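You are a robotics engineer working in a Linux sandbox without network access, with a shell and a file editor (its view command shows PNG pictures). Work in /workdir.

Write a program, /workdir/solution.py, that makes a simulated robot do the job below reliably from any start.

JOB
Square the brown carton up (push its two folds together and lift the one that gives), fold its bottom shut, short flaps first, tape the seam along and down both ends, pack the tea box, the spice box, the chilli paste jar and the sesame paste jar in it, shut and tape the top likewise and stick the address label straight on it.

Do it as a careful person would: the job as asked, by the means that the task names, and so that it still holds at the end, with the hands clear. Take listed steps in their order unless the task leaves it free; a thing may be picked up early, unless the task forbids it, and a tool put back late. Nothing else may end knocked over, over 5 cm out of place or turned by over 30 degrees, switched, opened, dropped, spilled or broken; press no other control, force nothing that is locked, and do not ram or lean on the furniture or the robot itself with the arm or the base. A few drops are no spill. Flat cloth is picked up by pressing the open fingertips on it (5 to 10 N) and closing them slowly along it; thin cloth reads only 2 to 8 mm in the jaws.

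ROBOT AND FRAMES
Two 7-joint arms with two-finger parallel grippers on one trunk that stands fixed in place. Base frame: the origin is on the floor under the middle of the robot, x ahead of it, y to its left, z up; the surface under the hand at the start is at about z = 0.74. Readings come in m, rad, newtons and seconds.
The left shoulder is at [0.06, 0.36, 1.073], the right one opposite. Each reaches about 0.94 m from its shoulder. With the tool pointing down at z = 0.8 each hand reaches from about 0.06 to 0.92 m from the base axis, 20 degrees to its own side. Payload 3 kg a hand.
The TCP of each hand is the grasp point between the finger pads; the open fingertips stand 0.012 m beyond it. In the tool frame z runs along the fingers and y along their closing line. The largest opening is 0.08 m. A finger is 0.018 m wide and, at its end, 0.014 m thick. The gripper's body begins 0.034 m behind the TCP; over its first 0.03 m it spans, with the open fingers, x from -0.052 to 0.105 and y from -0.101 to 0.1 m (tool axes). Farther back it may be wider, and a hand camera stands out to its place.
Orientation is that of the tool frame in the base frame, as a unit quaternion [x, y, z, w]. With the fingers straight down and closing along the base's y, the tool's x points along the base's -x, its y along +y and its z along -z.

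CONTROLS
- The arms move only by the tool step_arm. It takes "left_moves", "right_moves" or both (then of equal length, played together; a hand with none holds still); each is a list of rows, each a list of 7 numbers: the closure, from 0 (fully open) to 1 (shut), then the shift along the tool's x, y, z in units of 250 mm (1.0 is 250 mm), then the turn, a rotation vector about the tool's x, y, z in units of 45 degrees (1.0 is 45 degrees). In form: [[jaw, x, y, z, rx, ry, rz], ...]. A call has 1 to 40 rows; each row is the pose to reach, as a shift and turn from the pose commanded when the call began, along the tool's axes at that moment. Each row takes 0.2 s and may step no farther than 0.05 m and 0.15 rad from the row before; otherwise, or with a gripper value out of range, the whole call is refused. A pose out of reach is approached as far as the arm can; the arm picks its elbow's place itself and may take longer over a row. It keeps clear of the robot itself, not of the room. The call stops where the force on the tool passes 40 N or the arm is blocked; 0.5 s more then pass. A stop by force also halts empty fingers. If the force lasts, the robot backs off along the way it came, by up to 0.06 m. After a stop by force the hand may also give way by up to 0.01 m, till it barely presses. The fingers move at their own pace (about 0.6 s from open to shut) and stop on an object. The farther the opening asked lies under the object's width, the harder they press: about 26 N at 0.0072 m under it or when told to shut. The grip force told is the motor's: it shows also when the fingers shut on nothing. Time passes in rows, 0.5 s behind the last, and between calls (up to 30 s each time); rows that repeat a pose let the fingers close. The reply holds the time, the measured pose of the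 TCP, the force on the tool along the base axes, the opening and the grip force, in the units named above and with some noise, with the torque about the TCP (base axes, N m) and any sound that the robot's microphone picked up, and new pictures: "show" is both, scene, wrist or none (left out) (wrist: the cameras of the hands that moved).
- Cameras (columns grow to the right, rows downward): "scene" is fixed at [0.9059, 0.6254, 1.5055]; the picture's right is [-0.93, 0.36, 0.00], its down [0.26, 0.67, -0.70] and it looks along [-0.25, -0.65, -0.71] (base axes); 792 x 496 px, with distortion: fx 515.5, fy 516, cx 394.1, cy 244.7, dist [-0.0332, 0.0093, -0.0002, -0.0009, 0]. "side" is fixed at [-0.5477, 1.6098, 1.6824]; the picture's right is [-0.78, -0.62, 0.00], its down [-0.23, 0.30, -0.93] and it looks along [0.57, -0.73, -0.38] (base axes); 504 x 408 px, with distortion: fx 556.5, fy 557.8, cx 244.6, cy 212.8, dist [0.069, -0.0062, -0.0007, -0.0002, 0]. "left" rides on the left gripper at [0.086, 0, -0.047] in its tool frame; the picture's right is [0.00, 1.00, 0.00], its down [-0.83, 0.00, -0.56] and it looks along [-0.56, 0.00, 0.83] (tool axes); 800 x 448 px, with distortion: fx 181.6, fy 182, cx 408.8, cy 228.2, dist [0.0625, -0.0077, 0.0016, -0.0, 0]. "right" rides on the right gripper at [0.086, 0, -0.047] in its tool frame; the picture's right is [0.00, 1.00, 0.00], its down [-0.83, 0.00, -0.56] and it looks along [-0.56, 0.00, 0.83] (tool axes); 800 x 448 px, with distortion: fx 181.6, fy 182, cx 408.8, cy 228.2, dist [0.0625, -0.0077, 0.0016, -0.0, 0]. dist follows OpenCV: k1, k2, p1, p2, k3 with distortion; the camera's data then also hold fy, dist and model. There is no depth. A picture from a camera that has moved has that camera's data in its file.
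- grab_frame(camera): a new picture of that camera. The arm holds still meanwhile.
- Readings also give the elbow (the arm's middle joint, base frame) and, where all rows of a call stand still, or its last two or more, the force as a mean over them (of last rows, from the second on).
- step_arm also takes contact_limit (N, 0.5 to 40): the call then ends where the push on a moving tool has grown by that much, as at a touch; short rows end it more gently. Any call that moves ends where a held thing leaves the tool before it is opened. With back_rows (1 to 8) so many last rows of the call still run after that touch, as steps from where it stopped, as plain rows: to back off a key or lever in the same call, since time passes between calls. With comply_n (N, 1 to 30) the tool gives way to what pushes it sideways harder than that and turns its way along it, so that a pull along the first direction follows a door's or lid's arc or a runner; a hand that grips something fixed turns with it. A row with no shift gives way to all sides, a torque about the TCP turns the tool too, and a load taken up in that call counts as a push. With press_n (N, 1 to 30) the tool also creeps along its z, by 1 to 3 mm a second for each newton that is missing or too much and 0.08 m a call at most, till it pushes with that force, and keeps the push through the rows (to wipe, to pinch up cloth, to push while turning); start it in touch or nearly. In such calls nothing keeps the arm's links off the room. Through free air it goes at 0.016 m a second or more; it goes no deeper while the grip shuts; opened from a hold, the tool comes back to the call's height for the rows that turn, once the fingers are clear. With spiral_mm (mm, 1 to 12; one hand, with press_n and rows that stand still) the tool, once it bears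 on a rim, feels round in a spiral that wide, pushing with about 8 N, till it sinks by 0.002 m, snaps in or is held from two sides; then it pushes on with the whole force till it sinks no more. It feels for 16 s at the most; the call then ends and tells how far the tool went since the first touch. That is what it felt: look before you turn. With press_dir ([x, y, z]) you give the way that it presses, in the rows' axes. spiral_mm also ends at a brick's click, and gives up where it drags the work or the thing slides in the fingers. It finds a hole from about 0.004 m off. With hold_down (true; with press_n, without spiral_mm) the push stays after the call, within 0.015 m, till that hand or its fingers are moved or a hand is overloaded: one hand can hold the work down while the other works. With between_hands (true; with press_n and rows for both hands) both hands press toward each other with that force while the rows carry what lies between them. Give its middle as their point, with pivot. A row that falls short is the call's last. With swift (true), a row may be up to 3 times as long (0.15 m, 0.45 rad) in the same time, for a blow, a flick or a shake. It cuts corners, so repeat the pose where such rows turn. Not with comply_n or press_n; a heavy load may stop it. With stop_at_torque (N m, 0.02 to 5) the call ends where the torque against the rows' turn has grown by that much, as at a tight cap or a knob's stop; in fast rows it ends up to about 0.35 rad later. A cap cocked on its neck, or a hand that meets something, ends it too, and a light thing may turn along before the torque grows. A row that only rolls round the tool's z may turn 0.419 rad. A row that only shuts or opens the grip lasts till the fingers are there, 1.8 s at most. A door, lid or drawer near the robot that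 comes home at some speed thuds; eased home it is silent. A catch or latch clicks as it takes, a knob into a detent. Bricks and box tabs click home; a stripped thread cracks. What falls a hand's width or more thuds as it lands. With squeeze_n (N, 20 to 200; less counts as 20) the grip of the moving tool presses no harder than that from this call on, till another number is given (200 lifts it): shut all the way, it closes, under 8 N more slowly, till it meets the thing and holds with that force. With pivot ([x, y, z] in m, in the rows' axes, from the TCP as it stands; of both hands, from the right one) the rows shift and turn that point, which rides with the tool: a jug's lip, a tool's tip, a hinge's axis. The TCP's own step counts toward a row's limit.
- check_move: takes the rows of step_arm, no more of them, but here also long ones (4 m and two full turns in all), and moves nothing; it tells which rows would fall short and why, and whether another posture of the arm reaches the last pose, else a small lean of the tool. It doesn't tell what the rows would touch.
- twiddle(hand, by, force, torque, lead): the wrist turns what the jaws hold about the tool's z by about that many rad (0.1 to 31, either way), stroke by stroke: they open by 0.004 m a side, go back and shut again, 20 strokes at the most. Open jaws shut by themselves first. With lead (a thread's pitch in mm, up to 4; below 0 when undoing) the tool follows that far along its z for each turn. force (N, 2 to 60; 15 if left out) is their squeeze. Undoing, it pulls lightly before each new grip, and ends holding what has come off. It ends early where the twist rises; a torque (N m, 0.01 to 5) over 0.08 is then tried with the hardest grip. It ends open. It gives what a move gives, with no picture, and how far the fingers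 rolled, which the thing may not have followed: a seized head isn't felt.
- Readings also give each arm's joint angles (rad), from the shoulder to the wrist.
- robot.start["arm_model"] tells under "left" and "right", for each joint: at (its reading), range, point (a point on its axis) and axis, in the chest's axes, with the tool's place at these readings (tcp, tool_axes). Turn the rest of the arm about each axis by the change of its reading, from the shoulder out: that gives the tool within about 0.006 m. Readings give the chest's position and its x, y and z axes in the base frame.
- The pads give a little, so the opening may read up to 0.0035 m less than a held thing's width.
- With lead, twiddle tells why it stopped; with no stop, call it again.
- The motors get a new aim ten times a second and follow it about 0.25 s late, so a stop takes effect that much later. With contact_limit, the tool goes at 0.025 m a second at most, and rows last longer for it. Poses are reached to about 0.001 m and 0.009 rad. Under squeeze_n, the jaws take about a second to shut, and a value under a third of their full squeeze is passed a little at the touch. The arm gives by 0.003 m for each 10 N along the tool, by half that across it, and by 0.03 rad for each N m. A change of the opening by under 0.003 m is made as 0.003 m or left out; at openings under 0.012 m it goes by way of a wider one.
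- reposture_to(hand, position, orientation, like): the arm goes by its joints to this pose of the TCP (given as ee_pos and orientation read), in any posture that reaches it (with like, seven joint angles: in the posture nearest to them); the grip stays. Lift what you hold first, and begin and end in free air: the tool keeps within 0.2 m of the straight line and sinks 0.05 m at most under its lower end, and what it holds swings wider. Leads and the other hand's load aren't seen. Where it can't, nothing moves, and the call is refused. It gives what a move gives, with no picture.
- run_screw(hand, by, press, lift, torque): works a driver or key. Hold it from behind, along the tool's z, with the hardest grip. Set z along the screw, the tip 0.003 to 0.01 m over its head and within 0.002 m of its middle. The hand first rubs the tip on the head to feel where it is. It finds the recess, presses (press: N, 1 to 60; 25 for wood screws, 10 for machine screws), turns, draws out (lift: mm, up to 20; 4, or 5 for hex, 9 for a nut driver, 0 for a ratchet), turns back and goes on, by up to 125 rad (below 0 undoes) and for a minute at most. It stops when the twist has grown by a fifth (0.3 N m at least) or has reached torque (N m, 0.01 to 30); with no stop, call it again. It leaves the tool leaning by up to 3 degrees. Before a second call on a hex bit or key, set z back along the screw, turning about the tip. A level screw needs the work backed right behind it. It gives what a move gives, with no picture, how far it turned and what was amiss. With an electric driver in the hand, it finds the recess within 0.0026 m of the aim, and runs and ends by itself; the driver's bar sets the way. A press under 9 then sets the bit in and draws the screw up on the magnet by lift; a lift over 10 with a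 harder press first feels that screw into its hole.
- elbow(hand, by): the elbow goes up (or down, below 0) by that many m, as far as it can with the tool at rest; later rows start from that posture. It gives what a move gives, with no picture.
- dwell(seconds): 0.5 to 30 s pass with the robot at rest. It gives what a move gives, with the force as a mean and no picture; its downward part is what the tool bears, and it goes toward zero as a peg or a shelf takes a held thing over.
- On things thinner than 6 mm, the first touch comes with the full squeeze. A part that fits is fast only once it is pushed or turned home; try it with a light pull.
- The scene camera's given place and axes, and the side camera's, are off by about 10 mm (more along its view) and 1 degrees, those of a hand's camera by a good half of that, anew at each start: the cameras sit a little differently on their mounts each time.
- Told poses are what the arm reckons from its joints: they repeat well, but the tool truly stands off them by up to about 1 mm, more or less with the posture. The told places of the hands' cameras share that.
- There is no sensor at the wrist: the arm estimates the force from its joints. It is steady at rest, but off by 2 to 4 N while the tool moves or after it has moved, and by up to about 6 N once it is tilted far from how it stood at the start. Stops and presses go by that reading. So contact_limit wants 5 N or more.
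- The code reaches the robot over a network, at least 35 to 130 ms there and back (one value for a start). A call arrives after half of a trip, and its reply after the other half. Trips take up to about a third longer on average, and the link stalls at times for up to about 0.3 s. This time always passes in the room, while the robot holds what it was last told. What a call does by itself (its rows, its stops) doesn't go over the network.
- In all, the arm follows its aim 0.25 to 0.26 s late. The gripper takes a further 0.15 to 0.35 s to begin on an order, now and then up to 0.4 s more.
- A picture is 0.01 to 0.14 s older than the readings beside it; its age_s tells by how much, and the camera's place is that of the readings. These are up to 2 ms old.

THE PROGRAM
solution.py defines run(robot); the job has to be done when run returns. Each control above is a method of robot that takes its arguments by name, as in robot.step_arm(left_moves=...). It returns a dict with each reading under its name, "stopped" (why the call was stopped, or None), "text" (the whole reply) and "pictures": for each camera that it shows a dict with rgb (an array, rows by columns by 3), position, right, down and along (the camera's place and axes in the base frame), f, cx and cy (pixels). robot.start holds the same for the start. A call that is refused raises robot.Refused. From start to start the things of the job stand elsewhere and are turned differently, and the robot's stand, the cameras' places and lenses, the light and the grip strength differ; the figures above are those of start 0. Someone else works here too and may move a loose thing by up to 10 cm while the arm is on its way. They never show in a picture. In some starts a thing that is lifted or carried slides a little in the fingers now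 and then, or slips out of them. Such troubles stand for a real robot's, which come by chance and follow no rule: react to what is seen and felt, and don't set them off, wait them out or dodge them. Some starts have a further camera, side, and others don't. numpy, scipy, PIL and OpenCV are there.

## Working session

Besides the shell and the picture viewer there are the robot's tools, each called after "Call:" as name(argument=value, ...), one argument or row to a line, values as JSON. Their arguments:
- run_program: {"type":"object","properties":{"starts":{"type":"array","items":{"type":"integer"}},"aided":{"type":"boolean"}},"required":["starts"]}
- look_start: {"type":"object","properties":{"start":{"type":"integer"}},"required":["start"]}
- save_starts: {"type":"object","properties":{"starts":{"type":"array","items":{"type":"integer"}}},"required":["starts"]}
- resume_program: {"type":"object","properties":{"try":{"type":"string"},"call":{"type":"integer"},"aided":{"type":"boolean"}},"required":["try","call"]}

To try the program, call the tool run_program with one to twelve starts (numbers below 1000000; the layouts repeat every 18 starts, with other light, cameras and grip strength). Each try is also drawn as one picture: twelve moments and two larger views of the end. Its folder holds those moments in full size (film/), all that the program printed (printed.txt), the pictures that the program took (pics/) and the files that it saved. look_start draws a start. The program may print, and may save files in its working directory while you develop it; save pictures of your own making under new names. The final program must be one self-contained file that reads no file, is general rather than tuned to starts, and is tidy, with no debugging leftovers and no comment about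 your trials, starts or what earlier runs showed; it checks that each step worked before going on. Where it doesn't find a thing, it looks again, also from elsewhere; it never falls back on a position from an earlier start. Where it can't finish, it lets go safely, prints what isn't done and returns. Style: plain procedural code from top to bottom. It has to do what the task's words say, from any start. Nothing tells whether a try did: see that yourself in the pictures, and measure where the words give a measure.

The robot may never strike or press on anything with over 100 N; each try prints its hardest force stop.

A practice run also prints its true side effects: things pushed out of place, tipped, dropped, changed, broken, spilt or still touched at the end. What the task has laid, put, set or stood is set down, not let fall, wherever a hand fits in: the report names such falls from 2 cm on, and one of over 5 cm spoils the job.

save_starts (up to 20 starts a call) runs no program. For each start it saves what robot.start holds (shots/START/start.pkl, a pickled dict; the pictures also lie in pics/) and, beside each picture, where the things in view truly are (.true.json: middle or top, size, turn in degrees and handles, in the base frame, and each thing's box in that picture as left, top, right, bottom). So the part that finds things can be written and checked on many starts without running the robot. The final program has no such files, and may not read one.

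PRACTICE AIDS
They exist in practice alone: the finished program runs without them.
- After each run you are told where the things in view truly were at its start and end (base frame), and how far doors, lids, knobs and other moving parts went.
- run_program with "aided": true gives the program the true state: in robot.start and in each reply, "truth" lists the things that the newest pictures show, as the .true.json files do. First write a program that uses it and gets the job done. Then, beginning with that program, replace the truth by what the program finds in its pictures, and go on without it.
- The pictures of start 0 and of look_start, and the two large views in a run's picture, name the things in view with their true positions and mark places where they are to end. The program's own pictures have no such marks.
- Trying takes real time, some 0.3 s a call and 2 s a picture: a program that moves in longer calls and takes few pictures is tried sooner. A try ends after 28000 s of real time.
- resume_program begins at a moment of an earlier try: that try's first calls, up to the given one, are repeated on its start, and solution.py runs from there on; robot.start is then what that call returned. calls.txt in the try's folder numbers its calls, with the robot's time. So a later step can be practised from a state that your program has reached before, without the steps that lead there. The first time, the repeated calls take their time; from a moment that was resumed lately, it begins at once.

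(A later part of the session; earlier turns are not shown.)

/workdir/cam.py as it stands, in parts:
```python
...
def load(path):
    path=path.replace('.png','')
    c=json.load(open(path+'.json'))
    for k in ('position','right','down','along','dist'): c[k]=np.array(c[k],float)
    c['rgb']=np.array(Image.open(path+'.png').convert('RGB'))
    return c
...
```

```bash
cd /workdir && cat src/b_cam.py src/c_see.py dev/devtail.py; cat lg.sh sm.sh tl.sh
```

```text
# ---------------------------------------------------------------- hand cameras

def block(low, high):
    """The eight corners of an axis-parallel block."""
    return np.array([[x, y, z] for x in (low[0], high[0]) for y in (low[1], high[1]) for z in (low[2], high[2])])


def drum(x, y, radius, low, high):
    """Points on the two rims of an upright cylinder."""
    return np.array([[x + radius * cos(a), y + radius * sin(a), z] for a in range(0, 360, 15) for z in (low, high)])


def hand_solids(hand):
    """Generous convex solids around the fingers, the gripper's body, the camera, the wrist and a held good."""
    position, axes = measured(hand)
    half = opening(hand) / 2
    finger = np.vstack([block((-0.012, half - 0.003, 0.015), (0.012, half + 0.018, -0.01)),
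                        block((-0.014, half - 0.003, -0.025), (0.014, half + 0.03, -0.04))])
    solids = [finger, finger * [1, -1, 1], block((-0.055, -0.105, -0.036), (0.034, 0.105, -0.13)),
              block((0.1, -0.03, -0.05), (0.12, 0.03, -0.12)), drum(0, 0, 0.06, -0.11, -0.28)]
    if hand == 'left' and aim(hand)[2] == 1:
        solids.append(block((-0.04, -half - 0.004, -0.02), (0.04, half + 0.004, 0.07)))
    return [position + solid @ axes.T for solid in solids]


def camera(view):
    """Place and axes (right, down, along) of a view, corrected for how the camera sits on its mount."""
    error = state['mount'][view['hand']]
    return view['place'] + view['axes'] @ error[:3], view['axes'] @ Rotation.from_rotvec(error[3:]).as_matrix()


def project(view, points):
    local = (points - view['camera'][0]) @ view['camera'][1]
    return local[..., :2] / np.maximum(local[..., 2:], 0.004) * view['focal'] + view['centre']


def draw(view, solids):
    """Mask of the pixels that the convex solids cover."""
    mask = np.zeros(view['rgb'].shape[:2], np.uint8)
    for solid in solids:
        if ((solid - view['camera'][0]) @ view['camera'][1][:, 2]).min() > 0.004:
            cv2.fillConvexPoly(mask, cv2.convexHull(np.int32(project(view, solid) * 16)), 1, shift=4)
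    return mask > 0


def update_view(view):
    view['camera'] = camera(view)
    view['clear'] = view['covered'] & ~draw(view, view['hands'])


def take_views(hands):
    """The undistorted pictures of these hands' cameras from the last reply, with the hands masked."""
    views = []
    for hand in hands:
        picture = state['reply']['pictures'][hand]
        lens = np.array([[picture['f'], 0, picture['cx']], [0, picture.get('fy', picture['f']), picture['cy']], [0, 0, 1]])
        size = picture['rgb'].shape[1::-1]
        u, v = cv2.initUndistortRectifyMap(lens, vec(*picture.get('dist', [0] * 5)), None, lens, size, cv2.CV_32FC1)
        axes = Rotation.from_matrix(np.column_stack([picture[key] for key in ('right', 'down', 'along')])).as_matrix()
        views.append(dict(hand=hand, place=vec(*picture['position']), axes=axes, focal=np.diag(lens)[:2],
                          centre=lens[:2, 2], rgb=cv2.remap(np.ascontiguousarray(picture['rgb']), u, v, cv2.INTER_CUBIC),
                          covered=(u > 1) & (v > 2) & (u < size[0] - 2) & (v < size[1] - 2),
                          hands=[solid for each in HANDS if each in (hand, 'left') or aim(each)[2] < 1
                                 for solid in hand_solids(each)]))
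        update_view(views[-1])
    return views


def look(**poses):
    """Moves the named hands to these poses, as far as their reach and a wall on the right allow, and returns their views."""
    poses = {hand: shifted(pose, Y * max(0, state['wall'] + 0.13 - pose[0][1])) for hand, pose in poses.items()}
    move(**{hand: route(hand, within_reach(hand, pose)) for hand, pose in poses.items()}, hold=1, show='wrist')
    for hand in poses:
        accept_pose(hand, 0.5)
    return take_views(poses)


def sample(view, image, points):
    """An image's values where a grid of points falls in the view."""
    pixels = np.float32(np.clip(project(view, points), -9, 9999))
    return cv2.remap(np.float32(image), pixels[..., 0], pixels[..., 1], cv2.INTER_LINEAR)


def features(view, axes):
    """Directions (camera axes) and descriptors of the features seen when the view is turned to look along axes."""
    steps = np.arange(-400, 400) / 230
    grid = np.stack([*np.meshgrid(steps, steps[100:-100]), np.ones((600, 800))], -1) @ axes.T + view['camera'][0]
    grey = np.uint8(255 * (sample(view, view['rgb'][..., 1], grid) / 255) ** 0.7)
    usable = cv2.erode(np.uint8(sample(view, view['clear'], grid) > 0.99), np.ones((13, 13), np.uint8))
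    sift = cv2.SIFT_create(600, contrastThreshold=0.02, enable_precise_upscale=True)
    points = {point.pt: cv2.KeyPoint(*point.pt, point.size, 0, 0, point.octave)
              for point in sift.detect(grey, usable) if point.size < 12}
    if len(points) < 3:
        return None
    points, descriptors = sift.compute(grey, list(points.values()))
    directions = np.array([[(point.pt[0] - 400) / 230, (point.pt[1] - 300) / 230, 1] for point in points])
    return unit(directions) @ axes.T @ view['camera'][1], descriptors


def match_features(views):
    """Features seen in two views, as arrays of both views' numbers and of both directions."""
    numbers, directions = [], []
    for tilt in (0, -55, 70):
        found = [(number, *seen) for number, view in enumerate(views) if (seen := features(view, rot(Y, tilt) @ down(90)))]
        for count, (first, rays, descriptors) in enumerate(found):
            for second, other_rays, other_descriptors in found[:count]:
                for best, runner_up in cv2.BFMatcher().knnMatch(descriptors, other_descriptors, 2):
                    if best.distance < 0.7 * runner_up.distance:
                        numbers.append((first, second))
                        directions.append((rays[best.queryIdx], other_rays[best.trainIdx]))
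    return np.array(numbers), np.array(directions)


def calibrate(views, matches, flat=None):
    """Finds how both cameras sit on their mounts, and returns the places of the features.

    The two rays to a feature must meet and, where the flat carton's pose is given, its print must lie at its true height.
    """
    numbers, directions = matches
    spread = np.tile([0.005] * 3 + [0.01] * 3, 2)

    def meet(errors):
        state['mount'] = dict(zip(HANDS, np.split(errors * spread, 2)))
        places, axes = (np.array(part)[numbers] for part in zip(*map(camera, views)))
        a, b = np.einsum('nkij,nkj->kni', axes, directions)
        base, normal = places[:, 1] - places[:, 0], np.cross(a, b)
        angles = (normal * unit(base)).sum(1) / np.sqrt(2.02 - (a * unit(base)).sum(1) ** 2 - (b * unit(base)).sum(1) ** 2)
        depth = (np.cross(base, b) * normal).sum(1) / ((normal ** 2).sum(1) + 1e-9)
        return angles, places[:, 0] + a * depth[:, None], np.linalg.norm(normal, axis=1)

    def misses(errors):
        angles, points, _ = meet(errors)
        return np.concatenate([angles, 1.5 * (points[printed, 2] - TABLE - 0.0125), errors * 0.0007])

    errors = np.concatenate([state['mount'][hand] for hand in HANDS]) / spread
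    angles, points, parallax = meet(errors)
    printed = np.zeros(len(angles), bool)
    if flat is not None:
        local = (points - placed([0, -0.075, 0.0125], flat)) @ rot(Z, flat[2])
        printed = (abs(local) < [0.045, 0.08, 0.025]).all(1) & (abs(angles) < 0.004) & (parallax > 0.3)
    for scale in (0.01, 0.004, 0.002):
        errors = least_squares(misses, errors, loss='cauchy', f_scale=scale, max_nfev=30).x
    angles, points, parallax = meet(errors)
    for view in views:
        update_view(view)
    return points[(abs(angles) < 0.003) & (parallax > 0.2)]


# ---------------------------------------------------------------- finding things

# Ranges of log(red / green), log(green / blue) and brightness, all relative to the grey table top.
# Overexposed pixels count as brightness 8.
COLOURS = {
    'brown': ((0.09, 0.33), (0.12, 0.50), (0.25, 9)),
    'green': ((-2, -0.17), (0.07, 2), (0, 9)),
    'yellow': ((0.08, 0.39), (0.58, 3), (0.4, 9)),
    'gold': ((-0.08, 0.19), (0.20, 0.80), (0.6, 9)),
    'brass': ((0.05, 0.27), (0.50, 0.95), (0.4, 9)),
    'amber': ((0.22, 0.42), (0.45, 3), (0.85, 9)),
    'glare': ((-0.15, 0.2), (-0.15, 0.8), (7, 9)),
    'red': ((0.45, 3), (-0.3, 0.4), (0.2, 9)),
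    'orange': ((0.29, 0.56), (0.42, 1.2), (0.2, 9)),
    'reddish': ((0.22, 3), (-0.3, 3), (0.2, 9)),
    'yellowish': ((-0.08, 3), (0.19, 3), (0.2, 9)),
    'black': ((-0.2, 0.25), (-0.3, 0.3), (-1, 0.6)),
    'dark': ((-0.25, 0.05), (-0.3, 0.08), (-1, 0.95)),
    'white': ((-0.07, 0.09), (-0.06, 0.13), (1.15, 9)),
    'steel': ((-2, 0.16), (-2, 0.25), (0.3, 9)),
    'grey': ((-0.23, 0.09), (-0.15, 0.14), (0.45, 9)),
}


def balance(views):
    """Takes each camera's colour cast and brightness from the grey table ahead of the robot."""
    state['grey'] = {}
    for hand in HANDS:
        pixels = np.vstack([view['rgb'][draw(view, [block((0.55, -0.4, TABLE), (0.75, 0.2, TABLE))]) & view['clear']]
                            for view in views if view['hand'] == hand]) + 1.0
        pixels = pixels[np.ptp(pixels, axis=1) < 0.3 * pixels.max(1)]
        state['grey'][hand] = np.median(pixels / pixels[:, 1:2], 0) * np.median(pixels[:, 1])


def likeness(view, colours):
    """For each pixel, from 0 to 1, how well it fits any of the named colours."""
    if colours not in view:
        image = cv2.GaussianBlur(np.float32(view['rgb'] / state['grey'][view['hand']]), (0, 0), 0.7) + 0.04
        brightness = np.where(view['rgb'][..., 1] > 228, 8, image.max(2))
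        values = np.log(image[..., 0] / image[..., 1]), np.log(image[..., 1] / image[..., 2]), brightness
        view[colours] = np.max([np.min([np.clip(0.5 + np.minimum(value - low, high - value) / soft, 0, 1)
                                        for value, (low, high), soft in zip(values, COLOURS[name], (0.06, 0.1, 0.3))], 0)
                                for name in colours.split()], 0)
    return view[colours]


def agreement(views, colours, points):
    """The mean likeness of a grid of points over the views that see them."""
    total = sum(sample(view, likeness(view, colours) * view['clear'], points) for view in views)
    return (total + 0.03) / (sum(sample(view, view['clear'], points) for view in views) + 0.1)


def level_grid(xs, ys, height):
    return np.stack([*np.meshgrid(xs, ys, indexing='ij'), np.full((len(xs), len(ys)), height)], -1)


def placed(points, pose):
    """Points of a thing that stands on the table at pose (x, y, yaw)."""
    return np.asarray(points) @ rot(Z, pose[2]).T + vec(pose[0], pose[1], TABLE)


def best_of(candidates):
    return max(candidates, key=lambda candidate: candidate[1])


def candidates(views, probes, around, reach, yaws, step=0.004):
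    """Yields the poses within reach at which every probe (colours, points of the thing) shows its colours.

    Each comes with its score, the best first.
    """
    margin = int(max(np.linalg.norm(points[:, :2], axis=1).max() for _, points in probes) / step) + 2
    xs, ys = (around[i] + step * np.arange(-int(reach / step) - margin, int(reach / step) + margin + 1) for i in (0, 1))
    layers = {(colours, height): agreement(views, colours, level_grid(xs, ys, TABLE + height))
              for colours, points in probes for height in set(points[:, 2].round(3))}
    size, scores = len(xs) - 2 * margin, []
    for yaw in yaws:
        score = 1
        for colours, points in probes:
            cells = np.rint(points @ rot(Z, yaw).T / step).astype(int) + margin
            score = score * sum(layers[colours, height][i:i + size, j:j + size]
                                for (i, j, _), height in zip(cells, points[:, 2].round(3))) / len(points)
        scores.append(cv2.GaussianBlur(score, (0, 0), 1) ** (1 / len(probes)))
    scores = np.array(scores)
    for _ in range(4):
        k, i, j = np.unravel_index(scores.argmax(), scores.shape)
        yield vec(xs[i + margin], ys[j + margin], yaws[k]), scores[k, i, j]
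        scores[:, max(0, i - 8):i + 9, max(0, j - 8):j + 9] = 0


def search(*arguments):
    return next(candidates(*arguments))


def find_outline(view, solids, colours, span):
    """Follows the solids' outline and looks up to span pixels across it for the edge at which the colours end.

    Returns the edge points as rows (two corner numbers, share between them, normal, pixel) and how many were tried.
    """
    corners, spots, first = project(view, np.vstack(solids)), [], 0
    for solid in solids:
        hull = first + cv2.convexHull(np.float32(corners[first:first + len(solid)]), returnPoints=False)[:, 0]
        for i, j in zip(hull, np.roll(hull, -1)):
            length = np.linalg.norm(corners[j] - corners[i])
            if 0.7 < length < 1500:
                count = int(length / 4) + 1
                spots += [(i, j, (k + 0.5) / count, *((corners[j] - corners[i])[::-1] * [1, -1] / length)) for k in range(count)]
        first += len(solid)
    if not spots:
        return np.zeros((0, 7)), 0
    spots = np.array(spots)
    middle = corners[spots[:, 0].astype(int)] * (1 - spots[:, 2:3]) + corners[spots[:, 1].astype(int)] * spots[:, 2:3]
    offsets = np.arange(-span - 4, span + 4.1, 0.5)
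    line = np.float32(np.clip(middle[:, None] + offsets[:, None] * spots[:, None, 3:5], -9, 9999))
    covered, clear, like, rgb = (cv2.remap(np.float32(image), line[..., 0], line[..., 1], cv2.INTER_LINEAR)
                                 for image in (draw(view, solids), view['clear'], likeness(view, colours), view['rgb']))
    tried = (covered[:, (offsets >= 2.5) & (offsets <= 4)].max(1) < 0.5) & (clear[:, abs(offsets) < 5].min(1) > 0.9)
    ends = cv2.filter2D(like, -1, np.array([[1] * 6 + [0] * 5 + [-1] * 6]) / 6)
    slope = np.linalg.norm(cv2.filter2D(rgb, -1, np.array([[1, 2, 2, 0, -2, -2, -1]]) / 5), axis=2)
    peak = (slope >= np.roll(slope, 1, 1)) & (slope > np.roll(slope, -1, 1)) & (abs(offsets) <= span) & (ends > 0.35)
    score = peak * ends * np.sqrt(slope) / (1 + (offsets / span) ** 2)
    found = np.flatnonzero(tried & (score.max(1) > 0))
    best = score[found].argmax(1)
    before, at, after = (slope[found, best + k] for k in (-1, 0, 1))
    shift = offsets[best] + 0.25 * (before - after) / (before - 2 * at + after - 1e-9)
    return np.column_stack([spots[found], middle[found] + shift[:, None] * spots[found, 3:5]]), tried.sum()


def fit(views, shape, colours, guess, spread, spans=(10, 6, 3, 3)):
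    """Adjusts the values given to shape() till its outline lies on the edges seen.

    Returns the values and the share of the outline that the pictures confirm.
    """
    guess, spread, change, share = vec(*guess), vec(*spread), np.zeros(len(guess)), 0
    for span in spans:
        edges = [find_outline(view, shape(guess + change * spread), colours, span) for view in views]

        def misses(trial):
            points, gaps = np.vstack(shape(guess + trial * spread)), []
            for view, (edge, _) in zip(views, edges):
                a, b = project(view, points)[edge[:, :2].T.astype(int)]
                gaps.append(((a + (b - a) * edge[:, 2:3] - edge[:, 5:]) * edge[:, 3:5]).sum(1))
            gaps = np.concatenate(gaps) * 3 / span
            return np.concatenate([trial, np.sign(gaps) * np.sqrt(np.log1p(gaps ** 2)) * span / 3])

        result = least_squares(misses, change, max_nfev=15)
        change = result.x
        share = (abs(result.fun[len(guess):]) < 1.27).sum() / max(20, sum(tried for _, tried in edges))
    return guess + change * spread, share


# ======== development harness
import pickle, traceback, io, contextlib, base64
np.set_printoptions(precision=3, suppress=True, linewidth=200)
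DEV = {'n': 0, 'T': {}, 'R': {}}
def mm(v): return ','.join('%.0f' % (1000 * x) for x in v)
def truth_line(r):
    T = {t['name']: t for t in r.get('truth') or []}
    DEV['T'].update(T); out = []
    if 'brown carton' in T: t = T['brown carton']; out.append(f"C{mm(t['centre'])} y{t['yaw']:.0f} t{t['tilt']}")
    if 'address label' in T and DEV.get('label'): t = T['address label']; return ' '.join(out) + f" L{mm(t['centre'])} y{t['yaw']} t{t['tilt']} z{mm(t['foot_top_z'])}"
    if 'brown carton inside' in T: out.append('I' + mm(T['brown carton inside']['top']))
    a = {''.join(w[0] for w in n.split()[2:]): t['now'] for n, t in T.items() if 'now' in t}
    w = a.get('lw', a.get('rw', 180 - a.get('bw', np.nan)))
    return ' '.join(out) + ' w%.0f' % w + ''.join(f' {e}:' + '/'.join('%.0f' % a[k + e + 'f'] if k + e + 'f' in a else '.' for k in 'fblr') for e in 'bt') if a else ' '.join(out)
class Spy:
    def __init__(self, robot): self.robot = robot; self.start = robot.start; self.Refused = robot.Refused
    def __getattr__(self, name):
        def call(**kw):
            if DEV.get('scene') and name == 'step_arm' and 'show' not in kw: kw['show'] = 'scene'
            r = getattr(self.robot, name)(**kw); DEV['n'] += 1
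            if r.get('pictures'): DEV['R'][DEV['n']] = ({**r, 'pictures': {c: {k: v for k, v in p.items() if k != 'rgb'} for c, p in r['pictures'].items()}}, pickle.dumps({k: v for k, v in state.items() if k not in ('robot', 'reply', 'views')}))
            hs = [h for h in HANDS if h + '_moves' in kw or kw.get('hand') == h or np.linalg.norm(r[h + '_wrist_force']) > 7]
            extra = [l for l in r['text'].split('\n') if l and not l.startswith(('t:', 'left_', 'right_', 'chest', 'left joints', 'right joints', 'stops so'))]
            def one(h):
                e = vec(*r[h + '_ee_pos']) - aim(h)[0]
                return f"{h[0]}:{mm(r[h + '_ee_pos'])}" + (f" e{mm(e)}" if abs(e).max() > .0015 else '') + f" F{mm(vec(*r[h + '_wrist_force']) / 1000)} w{r[h + '_width'] * 1000:.0f}" + (' q' + ','.join('%.1f' % q for q in r[h + '_joint angles']) + ' el' + mm(r[h + '_elbow']) if r[h + '_elbow'][1] < -.41 or abs(r[h + '_joint angles'][4]) > 2.4 or abs(r[h + '_joint angles'][6] + .785) > 2.6 or DEV.get('q') else '')
            if not DEV.get('label') and 'held' in state and .018 < r['right_width'] < .035 and 'right' in hs:
                p, R = vec(*r['right_ee_pos']), Rotation.from_quat(r['right_orientation']).as_matrix()
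                extra.append('rol' + mm((p + R @ (state['held'][0] + state['held'][1] @ ROLLER) - on_carton(0, 0, 0)) @ rot(Z, state['carton']['pose'][2])) + ' T%.2f a%.1f' % (r['right_torque'][1], Rotation.from_matrix(R @ aim('right')[1].T).as_rotvec(degrees=True)[1]))
            print(f"[{DEV['n']}]", '' if name == 'step_arm' else name, *map(one, hs), DEV.pop('s', ''), '!!' + '; '.join(extra)[:150] if extra and not (name == 'elbow' and 'leant' not in r['text']) else '', '|' + truth_line(r) if kw.get('show') and r.get('truth') else '')
            return r
        return call
real_interpolate = interpolate
def interpolate(*a):
    rows = real_interpolate(*a)
    DEV['s'] = ' '.join(f"S{h[0]}{1000 * s:.0f}" for h in rows if (s := max(stretch(h, *r[:2]) for r in rows[h])) > .703)
    return rows
def spy_on(fname, key=None):
    f = globals()[fname]
    def g(views, *a):
        res = f(views, *a); c = state.get('carton')
        if fname == 'find_carton': txt = f"{res is not None} {mm(c['pose'][:2])} y{c['pose'][2]:.1f} sk{c.get('skew', 0):.1f} " + '/'.join('%.0f' % c['flaps'][k] for k in FLAPS)
        else: txt = 'None' if res is None else mm(res[:2]) + ' ' + ' '.join('%.1f' % x for x in res[2:])
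        t = DEV['T'].get(key or a[0])
        print('  *', fname[5:], a[0] if not key else '', txt, '(' + ' '.join('%.0f' % (100 * x) for x in state.get('note', ())) + ')', f"true {mm(t.get('centre', t.get('top')))} y{t['yaw']:.0f} t{t.get('tilt', '')}" if t else '', truth_line(state['reply']).split(' w')[-1] if fname in ('find_carton', 'find_tube') else '')
        return res
    globals()[fname] = g
for _f, _k in (('find_good', None), ('find_fallen', None), ('find_packed', None), ('find_flat', 'brown carton'), ('find_tube', 'brown carton'), ('find_carton', 'brown carton inside'), ('find_gun', 'red tape gun'), ('find_label', 'address label')): spy_on(_f, _k)
real_run, real_begin = run, begin
def run(robot):
    buf = io.StringIO(); marks = {}
    def mark(i): marks.setdefault(i, pickle.dumps({**{k: v for k, v in state.items() if k not in ('robot', 'reply', 'views')}, 'calls': DEV['n']}))
    def dev_begin(robot):
        real_begin(robot)
        if SAVED:
            s = pickle.loads(base64.b64decode(SAVED)); DEV['n'] = s.pop('calls'); state.update(s)
    def wrapped(i, name, step):
        def go():
            mark(i); print(f"=== {i} {name} t={state['reply']['t']}"); DEV['scene'] = i in SCENE; DEV['label'] = 'label' in name
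            try: step()
            except Exception:
                print('failed', ' < '.join(f'{f.name}:{f.lineno}' for f in traceback.extract_tb(__import__('sys').exc_info()[2])[::-1][:4]), traceback.format_exc().strip().split('\n')[-1][:100]); raise
            mark(i + 1)
        return go
    globals()['begin'] = dev_begin
    STEPS[:] = [(name, wrapped(i, name, step)) for i, (name, step) in enumerate(STEPS)][FIRST:LAST + 1]
    with contextlib.redirect_stdout(buf):
        try: real_run(Spy(robot))
        except Exception: print('crashed', traceback.format_exc().strip().split('\n')[-1])
    open('log.txt', 'w').write(buf.getvalue()); pickle.dump(marks, open('marks.pkl', 'wb')); pickle.dump(DEV['R'], open('replies.pkl', 'wb'))
#!/bin/bash
# lg.sh RUN [from [to]] : brief log, or the full log of these steps
f=$(ls -d /workdir/runs/$1* | sort -V | tail -1)/log.txt
if [ -z "$2" ]; then grep -E '^===|!!|^  \*|^[a-z]' $f | grep -v 'heard: rip' | sed 's/  */ /g' | cut -c1-200; else awk -v a=$2 -v b=${3:-$2} '/^=== [0-9]/{s=$2} s>=a&&s<=b' $f | sed 's/  */ /g' | cut -c1-230; fi
#!/bin/bash
# sm.sh RUN : troubles of every start of a run
for d in $(ls -d /workdir/runs/$1* | sort -V); do echo "## $(basename $d)"; awk '/^=== /{s=$2} /stopped|thud|leant|out of reach|left the|crack|^[a-zA-Z]|None|False| S[lr]7[1-9]/{ if ($0 !~ /changed by as much|^Trying|elbow .*out of reach|^gun in hand|^slid/) print s": "$0}' $d/log.txt | sed 's/  */ /g; s/ |C.*//; s/ q-\?[0-9][^ ]* el[^ ]*//g; s/Not done.*//; /tape [0-9]/s/ \([0-9]\)[0-9]*/\1/g' | cut -c1-${2:-170} | head -${3:-14}; done
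#!/bin/bash
# tl.sh RUN STEP : the taping part of a log
./lg.sh $1 $2 | sed 's/ |C.*//; s/ q-\?[0-9][^ ]* el[^ ]*//g; s/ l:[^r]* r:/ r:/; s/stopped in row[^;]*;[^;]*;/STOP/' | sed -n '/^gun in/,$p' | grep -v "^\[[0-9]*\] l:[^r]*$" | grep -E "rol-?[0-9]+,-?[0-9],|^[a-zA-Z]|\* gun|heard|STOP" | sed 's, r:[^ ]* , ,; s,heard: ,,' | cut -c1-100
```

```bash
cd /workdir && ls runs | tail -30 | tr '\n' ' '; ./tl.sh 072_start26 8 | head -70
```

```text
062_start26 063_start18 063_start19 063_start20 063_start21 063_start22 063_start23 064_start18 065_start18 066_start18 067_start23 068_start18 069_start18 070_start20 071_start20 072_start24 072_start25 072_start26 072_start27 072_start28 072_start29 072_start30 072_start31 072_start32 072_start33 072_start34 072_start35 073_start25 074_start25 075_start30 gun in hand [1.2 0.1 3.3] 0.63
[124] F-0,-1,-6 w22 !!rol131,-1,-49 T0.09 a-0.3 
[126] F0,-1,-4 w22 !!rol124,-0,-49 T0.16 a-0.3 
[127] e2,-1,0 F5,-2,-5 w27 !!rip; rol82,3,-32 T-0.78 a-1.9 
[128] e2,-2,0 F6,-0,-4 w27 !!rol78,3,-32 T-0.89 a-2.1 
[129] e2,-1,0 F6,-2,-3 w28 !!rol75,4,-32 T-0.82 a-2.1 
[130] F-1,-0,-5 w22 !!rip; rol101,0,23 T0.10 a-0.1 
[131] e-1,0,16 F-1,0,-1 w22 !!rip; stopped in row 6 (right hand): the force on the tool changed by a
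slid 7.3
[133] e-0,0,3 F2,-0,4 w22 !!rip, rip; rol35,-0,12 T0.28 a-0.0 
[136] e-0,-2,2 F1,-2,5 w22 !!rip, rip, rip, rip; rol-99,-2,11 T-0.44 a-1.1 
[138] e-0,-3,-2 F1,-0,-5 w22 !!rol-123,-3,-8 T0.37 a0.1 
[140] e0,-3,-2 F0,-1,-4 w22 !!rol-123,-3,-18 T0.31 a-0.2 
[141] e-1,-2,-3 F-6,1,-3 w28 !!rip; rol-96,-2,26 T0.81 a1.0 
[142] e-1,-3,-3 F-6,0,-5 w28 !!rol-94,-2,-4 T1.09 a0.9 
[143] e1,-3,-2 F0,-0,-4 w28 !!rol-122,-2,-17 T0.34 a-0.6 
[144] e-1,-3,-2 F-4,0,-5 w28 !!rol-96,-2,26 T0.77 a0.8 
[145] e-2,-2,-3 F-8,1,-5 w28 !!rol-93,-1,25 T1.00 a1.2 
[146] e-2,-2,-2 F-7,0,-3 w29 !!rol-92,-1,-4 T1.14 a0.9 
[147] e-1,-2,-2 F-6,-1,-2 w29 !!snap; rol-75,-2,-18 T0.85 a0.9 
[148] e1,-3,-2 F1,-0,-5 w26 !!rol-138,-3,-50 T0.22 a-0.3 
 * gun 690,-530 -3.8 1.0 (89 60 84) true 689,-531,769 y-4 t0 
tape 3 3 3 3 4 6 5 5 5 6 6 6 6 6 5 0 0 0 3 10 7 7 6 7 7 7 7 7 7 6
failed tape_seam:1574 < go:1816 RuntimeError: the tape has gaps
Trying again to tape the bottom: the tape has gaps.
 * gun 690,-530 -3.8 1.0 (89 60 89) true 689,-531,769 y-4 t0 
[176] F1,-1,-6 w22 !!rol141,-1,-49 T0.17 a-0.3 
gun in hand [0.5 0.9 3.6] 0.65
[180] F0,-1,-5 w22 !!rol130,1,-50 T0.07 a0.0 
[182] e-0,1,-2 F1,-2,-5 w22 !!rol122,-0,-50 T0.01 a0.2 
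[183] e2,-1,-1 F5,-1,-5 w27 !!rip; rol81,5,-33 T-0.76 a-1.8 
[184] e2,-1,-1 F6,-2,-6 w27 !!rol78,5,-33 T-0.86 a-1.9 
[185] F5,-2,-4 w28 !!rol74,4,-33 T-0.93 a-1.9 
[186] F1,-0,-6 w22 !!rip; rol101,-0,22 T0.07 a0.1 
[187] e-1,1,16 F-0,-2,-5 w22 !!rip; stopped in row 5 (right hand): the force on the tool changed by 
slid 7.3
[189] e-0,-1,3 F2,-2,3 w22 !!rip, rip; rol35,1,11 T0.32 a0.0 
[192] F1,-1,2 w22 !!rip, rip, rip, rip; rol-99,1,10 T-0.24 a-0.9 
[194] e1,1,-2 F1,-1,-3 w22 !!rol-122,2,-8 T0.38 a0.1 
[196] e1,0,-2 F1,-1,-3 w22 !!rol-123,1,-18 T0.35 a0.2 
[197] e-2,1,-3 F-6,-0,-5 w28 !!rip; rol-96,1,26 T0.93 a0.9 
[198] e-2,1,-3 F-8,-0,-5 w28 !!rip; rol-95,2,-4 T0.99 a0.9 
[199] e-1,1,-2 F-7,-1,-4 w29 !!snap; rol-78,1,-18 T0.84 a0.8 
[200] e1,0,-2 F-0,-1,-4 w25 !!rol-138,1,-50 T0.31 a-0.5 
 * gun 699,-527 -3.8 1.0 (89 60 87) true 698,-528,769 y-4 t0 
tape 3 3 3 3 4 5 5 5 5 6 6 6 6 6 6 10 10 9 9 10 7 7 7 7 7 7 7 7 6 6
```

```bash
cd /workdir && ./tl.sh 072_start26 18 | head -40; python3 - <<'E'
import pickle,glob
for d in sorted(glob.glob('runs/072_*')):
    R=pickle.load(open(d+'/replies.pkl','rb'))
    ff=[round(r['right_finger_force'],1) for n,(r,s) in R.items() if .018<r['right_width']<.035 and r['right_finger_force']>10]
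    print(d,ff[:4])
E
```

```text
gun in hand [0.8 1.1 3.6] 0.62
[344] F-0,-1,-4 w22 !!rol130,1,-49 T0.17 a-0.2 
[346] F0,-2,-5 w22 !!rol123,-1,-49 T0.09 a-0.0 
[347] F6,-0,-6 w27 !!rip; rol78,5,-30 T-0.65 a-1.8 
[348] e1,-1,2 F5,0,-4 w28 !!rol76,5,-29 T-0.78 a-1.9 
[349] F0,-1,-4 w27 !!rip; rol101,1,23 T0.16 a-0.2 
[350] F-0,-1,-5 w27 !!rol102,1,2 T0.11 a-0.2 
failed press_seam:1503 < roll_tape:1527 < tape_seam:1570 < go:1816 RuntimeError: the roller does not
Trying again to tape the top: the roller does not meet the seam.
[352] F-0,-1,-4 w27 !!snap; rol101,0,122 T0.15 a-0.2 
 * gun 700,-520 9.5 1.0 (91 60 89) true 700,-520,769 y9 t0 
 * gun 699,-520 9.4 1.0 (90 53 92) true 700,-520,769 y9 t0 
 * gun 671,-490 9.5 1.0 (90 60 89) true 670,-491,769 y9 t0 
 * gun 625,-288 -18.4 1.0 (90 61 93) true 626,-289,769 y-19 t0 
 * gun 626,-289 -18.2 1.0 (90 60 91) true 626,-289,769 y-19 t0 
 * gun 626,-289 -18.3 1.0 (90 60 91) true 626,-289,769 y-19 t0 
 * gun 699,-526 -3.4 1.0 (89 59 89) true 699,-527,769 y-4 t0 
 * gun 699,-526 -3.4 1.0 (90 60 88) true 699,-527,769 y-4 t0 
[408] F-1,-1,-5 w22 !!rol140,-0,-50 T0.06 a-0.3 
gun in hand [1.4 0.8 3.6] 0.62
[412] F0,0,-5 w22 !!rol130,1,-50 T0.08 a-0.2 
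[414] F-0,-2,-5 w22 !!rol123,-0,-50 T0.08 a-0.1 
[415] e2,-0,1 F4,-1,-5 w27 !!rip; rol79,5,-30 T-0.74 a-1.7 
[416] e2,-1,1 F4,-0,-6 w28 !!rol76,5,-30 T-0.79 a-1.7 
[417] F-0,-2,-5 w27 !!rip; rol102,0,22 T0.19 a-0.2 
[418] F1,-2,-5 w27 !!rol102,1,2 T0.26 a-0.1 
failed press_seam:1503 < roll_tape:1527 < tape_seam:1570 < go:1816 RuntimeError: the roller does not
Trying again to tape the top: the roller does not meet the seam.
[420] F0,-1,-5 w27 !!snap; rol102,1,123 T0.18 a-0.1 
 * gun 702,-519 10.1 1.0 (91 59 90) true 702,-519,769 y10 t0 
 * gun 701,-519 10.1 1.0 (90 53 92) true 702,-519,769 y10 t0 
 * gun 673,-489 10.3 1.0 (89 60 89) true 672,-490,769 y10 t0 
 * gun 619,-532 21.8 1.0 (90 57 91) true 619,-533,769 y22 t0 
 * gun 618,-532 21.9 1.0 (91 57 90) true 619,-533,769 y22 t0 
 * gun 619,-532 21.9 1.0 (91 57 90) true 619,-533,769 y22 t0 
 * gun 621,-474 22.3 1.0 (89 60 91) true 620,-475,769 y22 t0 
 * gun 700,-526 -3.5 1.0 (90 60 91) true 700,-527,769 y-4 t0 
 * gun 700,-526 -3.6 1.0 (90 60 89) true 700,-527,769 y-4 t0 
 * gun 620,-232 -1.9 1.0 (89 64 94) true 620,-232,769 y-2 t0 
 * gun 620,-232 -1.8 1.0 (88 73 90) true 620,-232,769 y-2 t0 
runs/072_start24 [34.1, 34.0]
runs/072_start25 [28.8, 29.0, 28.7, 29.0]
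runs/072_start26 [21.3, 21.5, 21.3, 20.9]
runs/072_start27 [25.0, 25.5, 25.1, 24.5]
runs/072_start28 [23.4, 22.7, 23.0, 23.2]
runs/072_start29 [34.9, 35.3, 35.0, 35.3]
runs/072_start30 [30.7, 29.7, 30.2, 30.2]
runs/072_start31 []
runs/072_start32 [27.3, 26.9, 26.8, 26.6]
runs/072_start33 [23.1, 23.9]
runs/072_start34 []
runs/072_start35 [22.7, 23.2, 23.1, 23.2]
```

```bash
cd /workdir && cat snd.sh; ./snd.sh 072 | cut -c1-260; ./tl.sh 072_start29 8 | head -22
```

```text
#!/bin/bash
# snd.sh RUN : sounds of each taping, by roller place
for d in $(ls -d /workdir/runs/$1* | sort -V); do awk -v d=$(basename $d) '/^=== /{s=$2} /^gun in hand/{printf "\n%s %s:", d, s} /heard: .*rol-?[0-9]/{match($0,/heard: [a-z, ]*/); h=substr($0,RSTART+7,RLENGTH-7); gsub(/rip/,"r",h); gsub(/snap/,"S",h); gsub(/[, ]/,"",h); match($0,/rol-?[0-9]+,-?[0-9]+,-?[0-9]+/); split(substr($0,RSTART+3,RLENGTH-3),p,","); n=split($0,a," w"); printf " %s@%s,%s/%d", h, p[1], p[3], a[n]+0}' $d/log.txt; done; echo

072_start24 8: r@118,-46/22 r@102,23/22 rr@35,11/22 rrrr@-99,11/22 r@-118,-14/22 r@-113,-44/23 S@-110,-46/23
072_start25 8: r@109,-45/23 r@102,22/22 rr@35,12/22 rrrr@-97,11/22 r@-111,-4/23 r@-106,-34/24 S@-100,-40/24
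072_start25 18: r@108,-44/23 r@101,23/22 rr@36,12/22 rrrr@-98,11/22 r@-113,-5/23 r@-111,-35/24 S@-104,-40/24
072_start26 8: r@82,-32/27 r@101,23/22 rr@35,12/22 rrrr@-99,11/22 r@-96,26/28 S@-75,-18/29
072_start26 8: r@81,-33/27 r@101,22/22 rr@35,11/22 rrrr@-99,10/22 r@-96,26/28 r@-95,-4/28 S@-78,-18/29
072_start26 18: r@78,-30/27 r@101,23/27 S@101,122/27
072_start26 18: r@79,-30/27 r@102,22/27 S@102,123/27
072_start26 18: r@79,-31/27 r@101,22/27 S@102,122/27
072_start27 8: r@96,-37/25 r@102,23/22 rr@37,12/22 rrrr@-97,11/22 r@-104,8/25 r@-100,8/26 r@-99,-23/26 S@-88,-32/27
072_start27 18: r@93,-38/25 r@100,23/22 rr@35,12/22 rrrr@-99,11/22 r@-104,10/25 r@-99,-20/26 SrSrS@-89,-29/27
072_start28 8: r@89,-34/26 r@102,24/22 rr@35,12/22 rrrr@-99,8/23 r@-123,-10/22 r@-100,15/26 r@-97,15/27 r@-95,-15/27 S@-82,-26/28
072_start28 8: r@88,-35/26 r@102,22/22 rr@36,12/22 rrrr@-98,10/22 r@-100,15/26 r@-99,-15/26 S@-86,-26/27
072_start28 8: r@86,-33/26 r@101,23/22 rr@36,12/22 rrrr@-97,11/22 r@-101,13/26 r@-98,13/26 r@-97,-17/27 S@-84,-27/27
072_start29 8: r@119,-46/22 r@101,24/22 rr@35,12/22 rS@-96,11/22
072_start29 8: r@118,-49/22 r@101,21/22 rr@35,12/22 rrrr@-98,11/22 r@-118,-14/22 r@-109,-15/23 r@-106,-44/23 S@-103,-46/23
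072_start29 18: r@118,-48/22 r@102,21/22 rr@36,12/22 rrrr@-98,11/22 r@-119,-13/22 r@-118,-44/22 S@-114,-46/22
072_start30 8: r@112,-44/23 r@102,24/22 rr@35,11/22 rrrr@-99,11/22 r@-113,-6/23 r@-109,-37/23 S@-103,-41/23
072_start30 18: r@110,-45/23 r@101,22/22 rr@35,11/22 rrrr@-98,11/22 r@-114,-6/23 r@-109,-36/24 S@-104,-42/24
072_start32 8: r@104,-43/24 r@102,23/22 rr@35,11/22 rrrr@-100,11/22 r@-108,3/24 r@-100,-28/25 S@-92,-35/26
072_start32 18: r@102,-42/24 r@102,23/22 rr@34,12/22 rrrr@-99,11/22 r@-108,3/24 r@-103,-27/25 SrSrS@-96,-35/26
072_start33 8: r@89,-34/26 r@102,24/22 rr@35,11/22 rrrr@-99,10/22 r@-101,15/26 r@-97,14/27 r@-96,-16/27 S@-82,-25/27
072_start35 8: r@87,-33/26 r@101,23/22 rr@35,12/22 rrrr@-98,11/22 r@-100,15/26 r@-99,-14/27 S@-86,-25/27
072_start35 18: r@89,-35/26 r@102,23/22 rr@36,12/22 rrrr@-99,11/22 r@-100,17/27 r@-98,-14/27 SrSrSrS@-86,-26/27
gun in hand [-1. -0.6 -0.2] 0.66
[99] F-1,1,-3 w22 !!rol131,0,-48 T-0.13 a-0.3 
[101] F1,4,-3 w22 !!rol124,-0,-48 T-0.04 a-0.1 
[102] e3,-2,2 F6,2,-4 w22 !!rip; rol119,-1,-46 T-1.03 a-1.8 
[103] e2,-1,2 F8,3,-3 w22 !!rol115,-0,-46 T-1.06 a-2.0 
[104] e2,-1,3 F7,3,-4 w23 !!rol111,-1,-45 T-1.22 a-2.0 
[105] F-0,2,-6 w22 !!rip; rol101,-0,24 T-0.10 a0.3 
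[106] e-1,-0,10 F2,3,-0 w22 !!rip; stopped in row 10 (right hand): the force on the tool changed by 
slid 1.9
[108] e-0,1,3 F2,3,4 w22 !!rip, rip; rol35,1,12 T0.19 a-0.1 
[111] e1,-0,2 F3,2,8 w22 !!rip, snap; rol-96,1,11 T-0.59 a-1.7 
[112] e1,-0,2 F3,4,8 w22 !!rol-96,1,11 T-0.55 a-1.8 
[113] e-0,0,-4 F-1,2,-3 w22 !!rol-123,-0,-10 T0.44 a0.1 
[115] e1,-0,-3 F-1,3,-3 w22 !!rol-123,0,-19 T0.27 a-0.1 
[116] e-1,1,-4 F-5,4,-4 w22 !!rol-117,0,-15 T0.93 a1.1 
[117] e-1,-0,-4 F-6,4,-4 w22 !!rol-114,-1,-15 T0.95 a1.2 
[118] e-2,1,-4 F-8,4,-3 w22 !!rol-112,1,-15 T1.06 a1.3 
[119] e-2,1,-4 F-7,3,-4 w23 !!rol-107,0,-15 T0.95 a1.2 
[120] e-2,1,-4 F-7,2,-2 w23 !!rol-106,1,-45 T1.02 a1.2 
[121] e1,1,-3 F2,2,-4 w23 !!rol-121,1,-18 T0.28 a-0.4 
[122] e1,1,-4 F1,1,-4 w23 !!rol-113,-0,-10 T0.28 a-0.2 
[123] e1,0,-3 F-0,3,-4 w23 !!rol-108,-0,-9 T0.18 a-0.5 
```

```bash
cd /workdir; ./lg.sh 072_start28 8 | sed 's/ |C.*//; s/ l:[^r]* r:/ r:/; s/!!rol.*//' | grep -v "^\[[0-9]*\] l:" | awk 'NR<12 || (NR>36 && NR<52)' | cut -c1-210
```

```text
=== 8 tape the bottom t=238.8
[90] r:539,-423,910 F0,-1,1 w80
 * gun 603,-402 21.8 1.0 (90 61 91) true 603,-403,769 y22 t0 
[91] r:571,-423,870 F0,-1,0 w48 
[92] elbow r:571,-422,869 F1,-0,-0 w48 !!right hand out of reach, approached as far as the arm can: row 1 
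[93] r:571,-433,770 F-0,-2,1 w48 q-0.4,0.5,0.3,2.4,0.4,-0.0,-0.9 el276,-428,1308 
[94] r:571,-433,770 F0,-1,0 w22 q-0.4,0.5,0.3,2.4,0.4,-0.0,-0.9 el276,-428,1308 !!the right forearm leant on something, up to 7 N; rol176,-419,-148 T-0.01 a-0.2 
[95] r:577,-197,849 F-1,-2,-3 w22 !!the right forearm leant on something, up to 12 N; rol175,-252,-117 T0.31 a-0.1 
[96] r:763,21,1052 F1,-0,-6 w22 
gun in hand [-1.5 -0.4 3.1] 0.6
[100] r:763,23,1051 F0,1,-6 w22 
[131] r:580,-433,849 F0,-2,-4 w22 
[132] r:564,-436,780 F-1,-1,-3 w22 
[133] r:566,-437,771 e1,-1,2 F-1,-1,-1 w22 
[134] r:565,-438,839 e0,-2,0 F1,-1,1 w48 
[135] r:564,-424,910 e-0,-2,-0 F0,-0,-0 w48 
[136] r:540,-424,910 F-1,-2,1 w80
 * gun 607,-400 21.9 1.0 (90 61 91) true 607,-402,769 y22 t0 
[137] r:540,-424,1030 F-0,-0,0 w80 
[138] r:540,-424,1060 F-0,-1,1 w80 
[139] reposture_to l:550,359,1100 e-33,117,40 F-1,-1,-1 w80 
[140] reposture_to r:551,-361,1100 e11,62,40 F0,-2,0 w80 
[141] r:563,-125,1116 F0,-2,1 w80
 * carton True 581,29 y-0.7 sk2.3 80/80/83/83 (94 -0) true 579,28,911 y0 t 88 b:90/90/90/90 t:1/2/./.
=== 8 tape the bottom t=355.8
[142] r:544,-423,910 F-1,-1,2 w80
```

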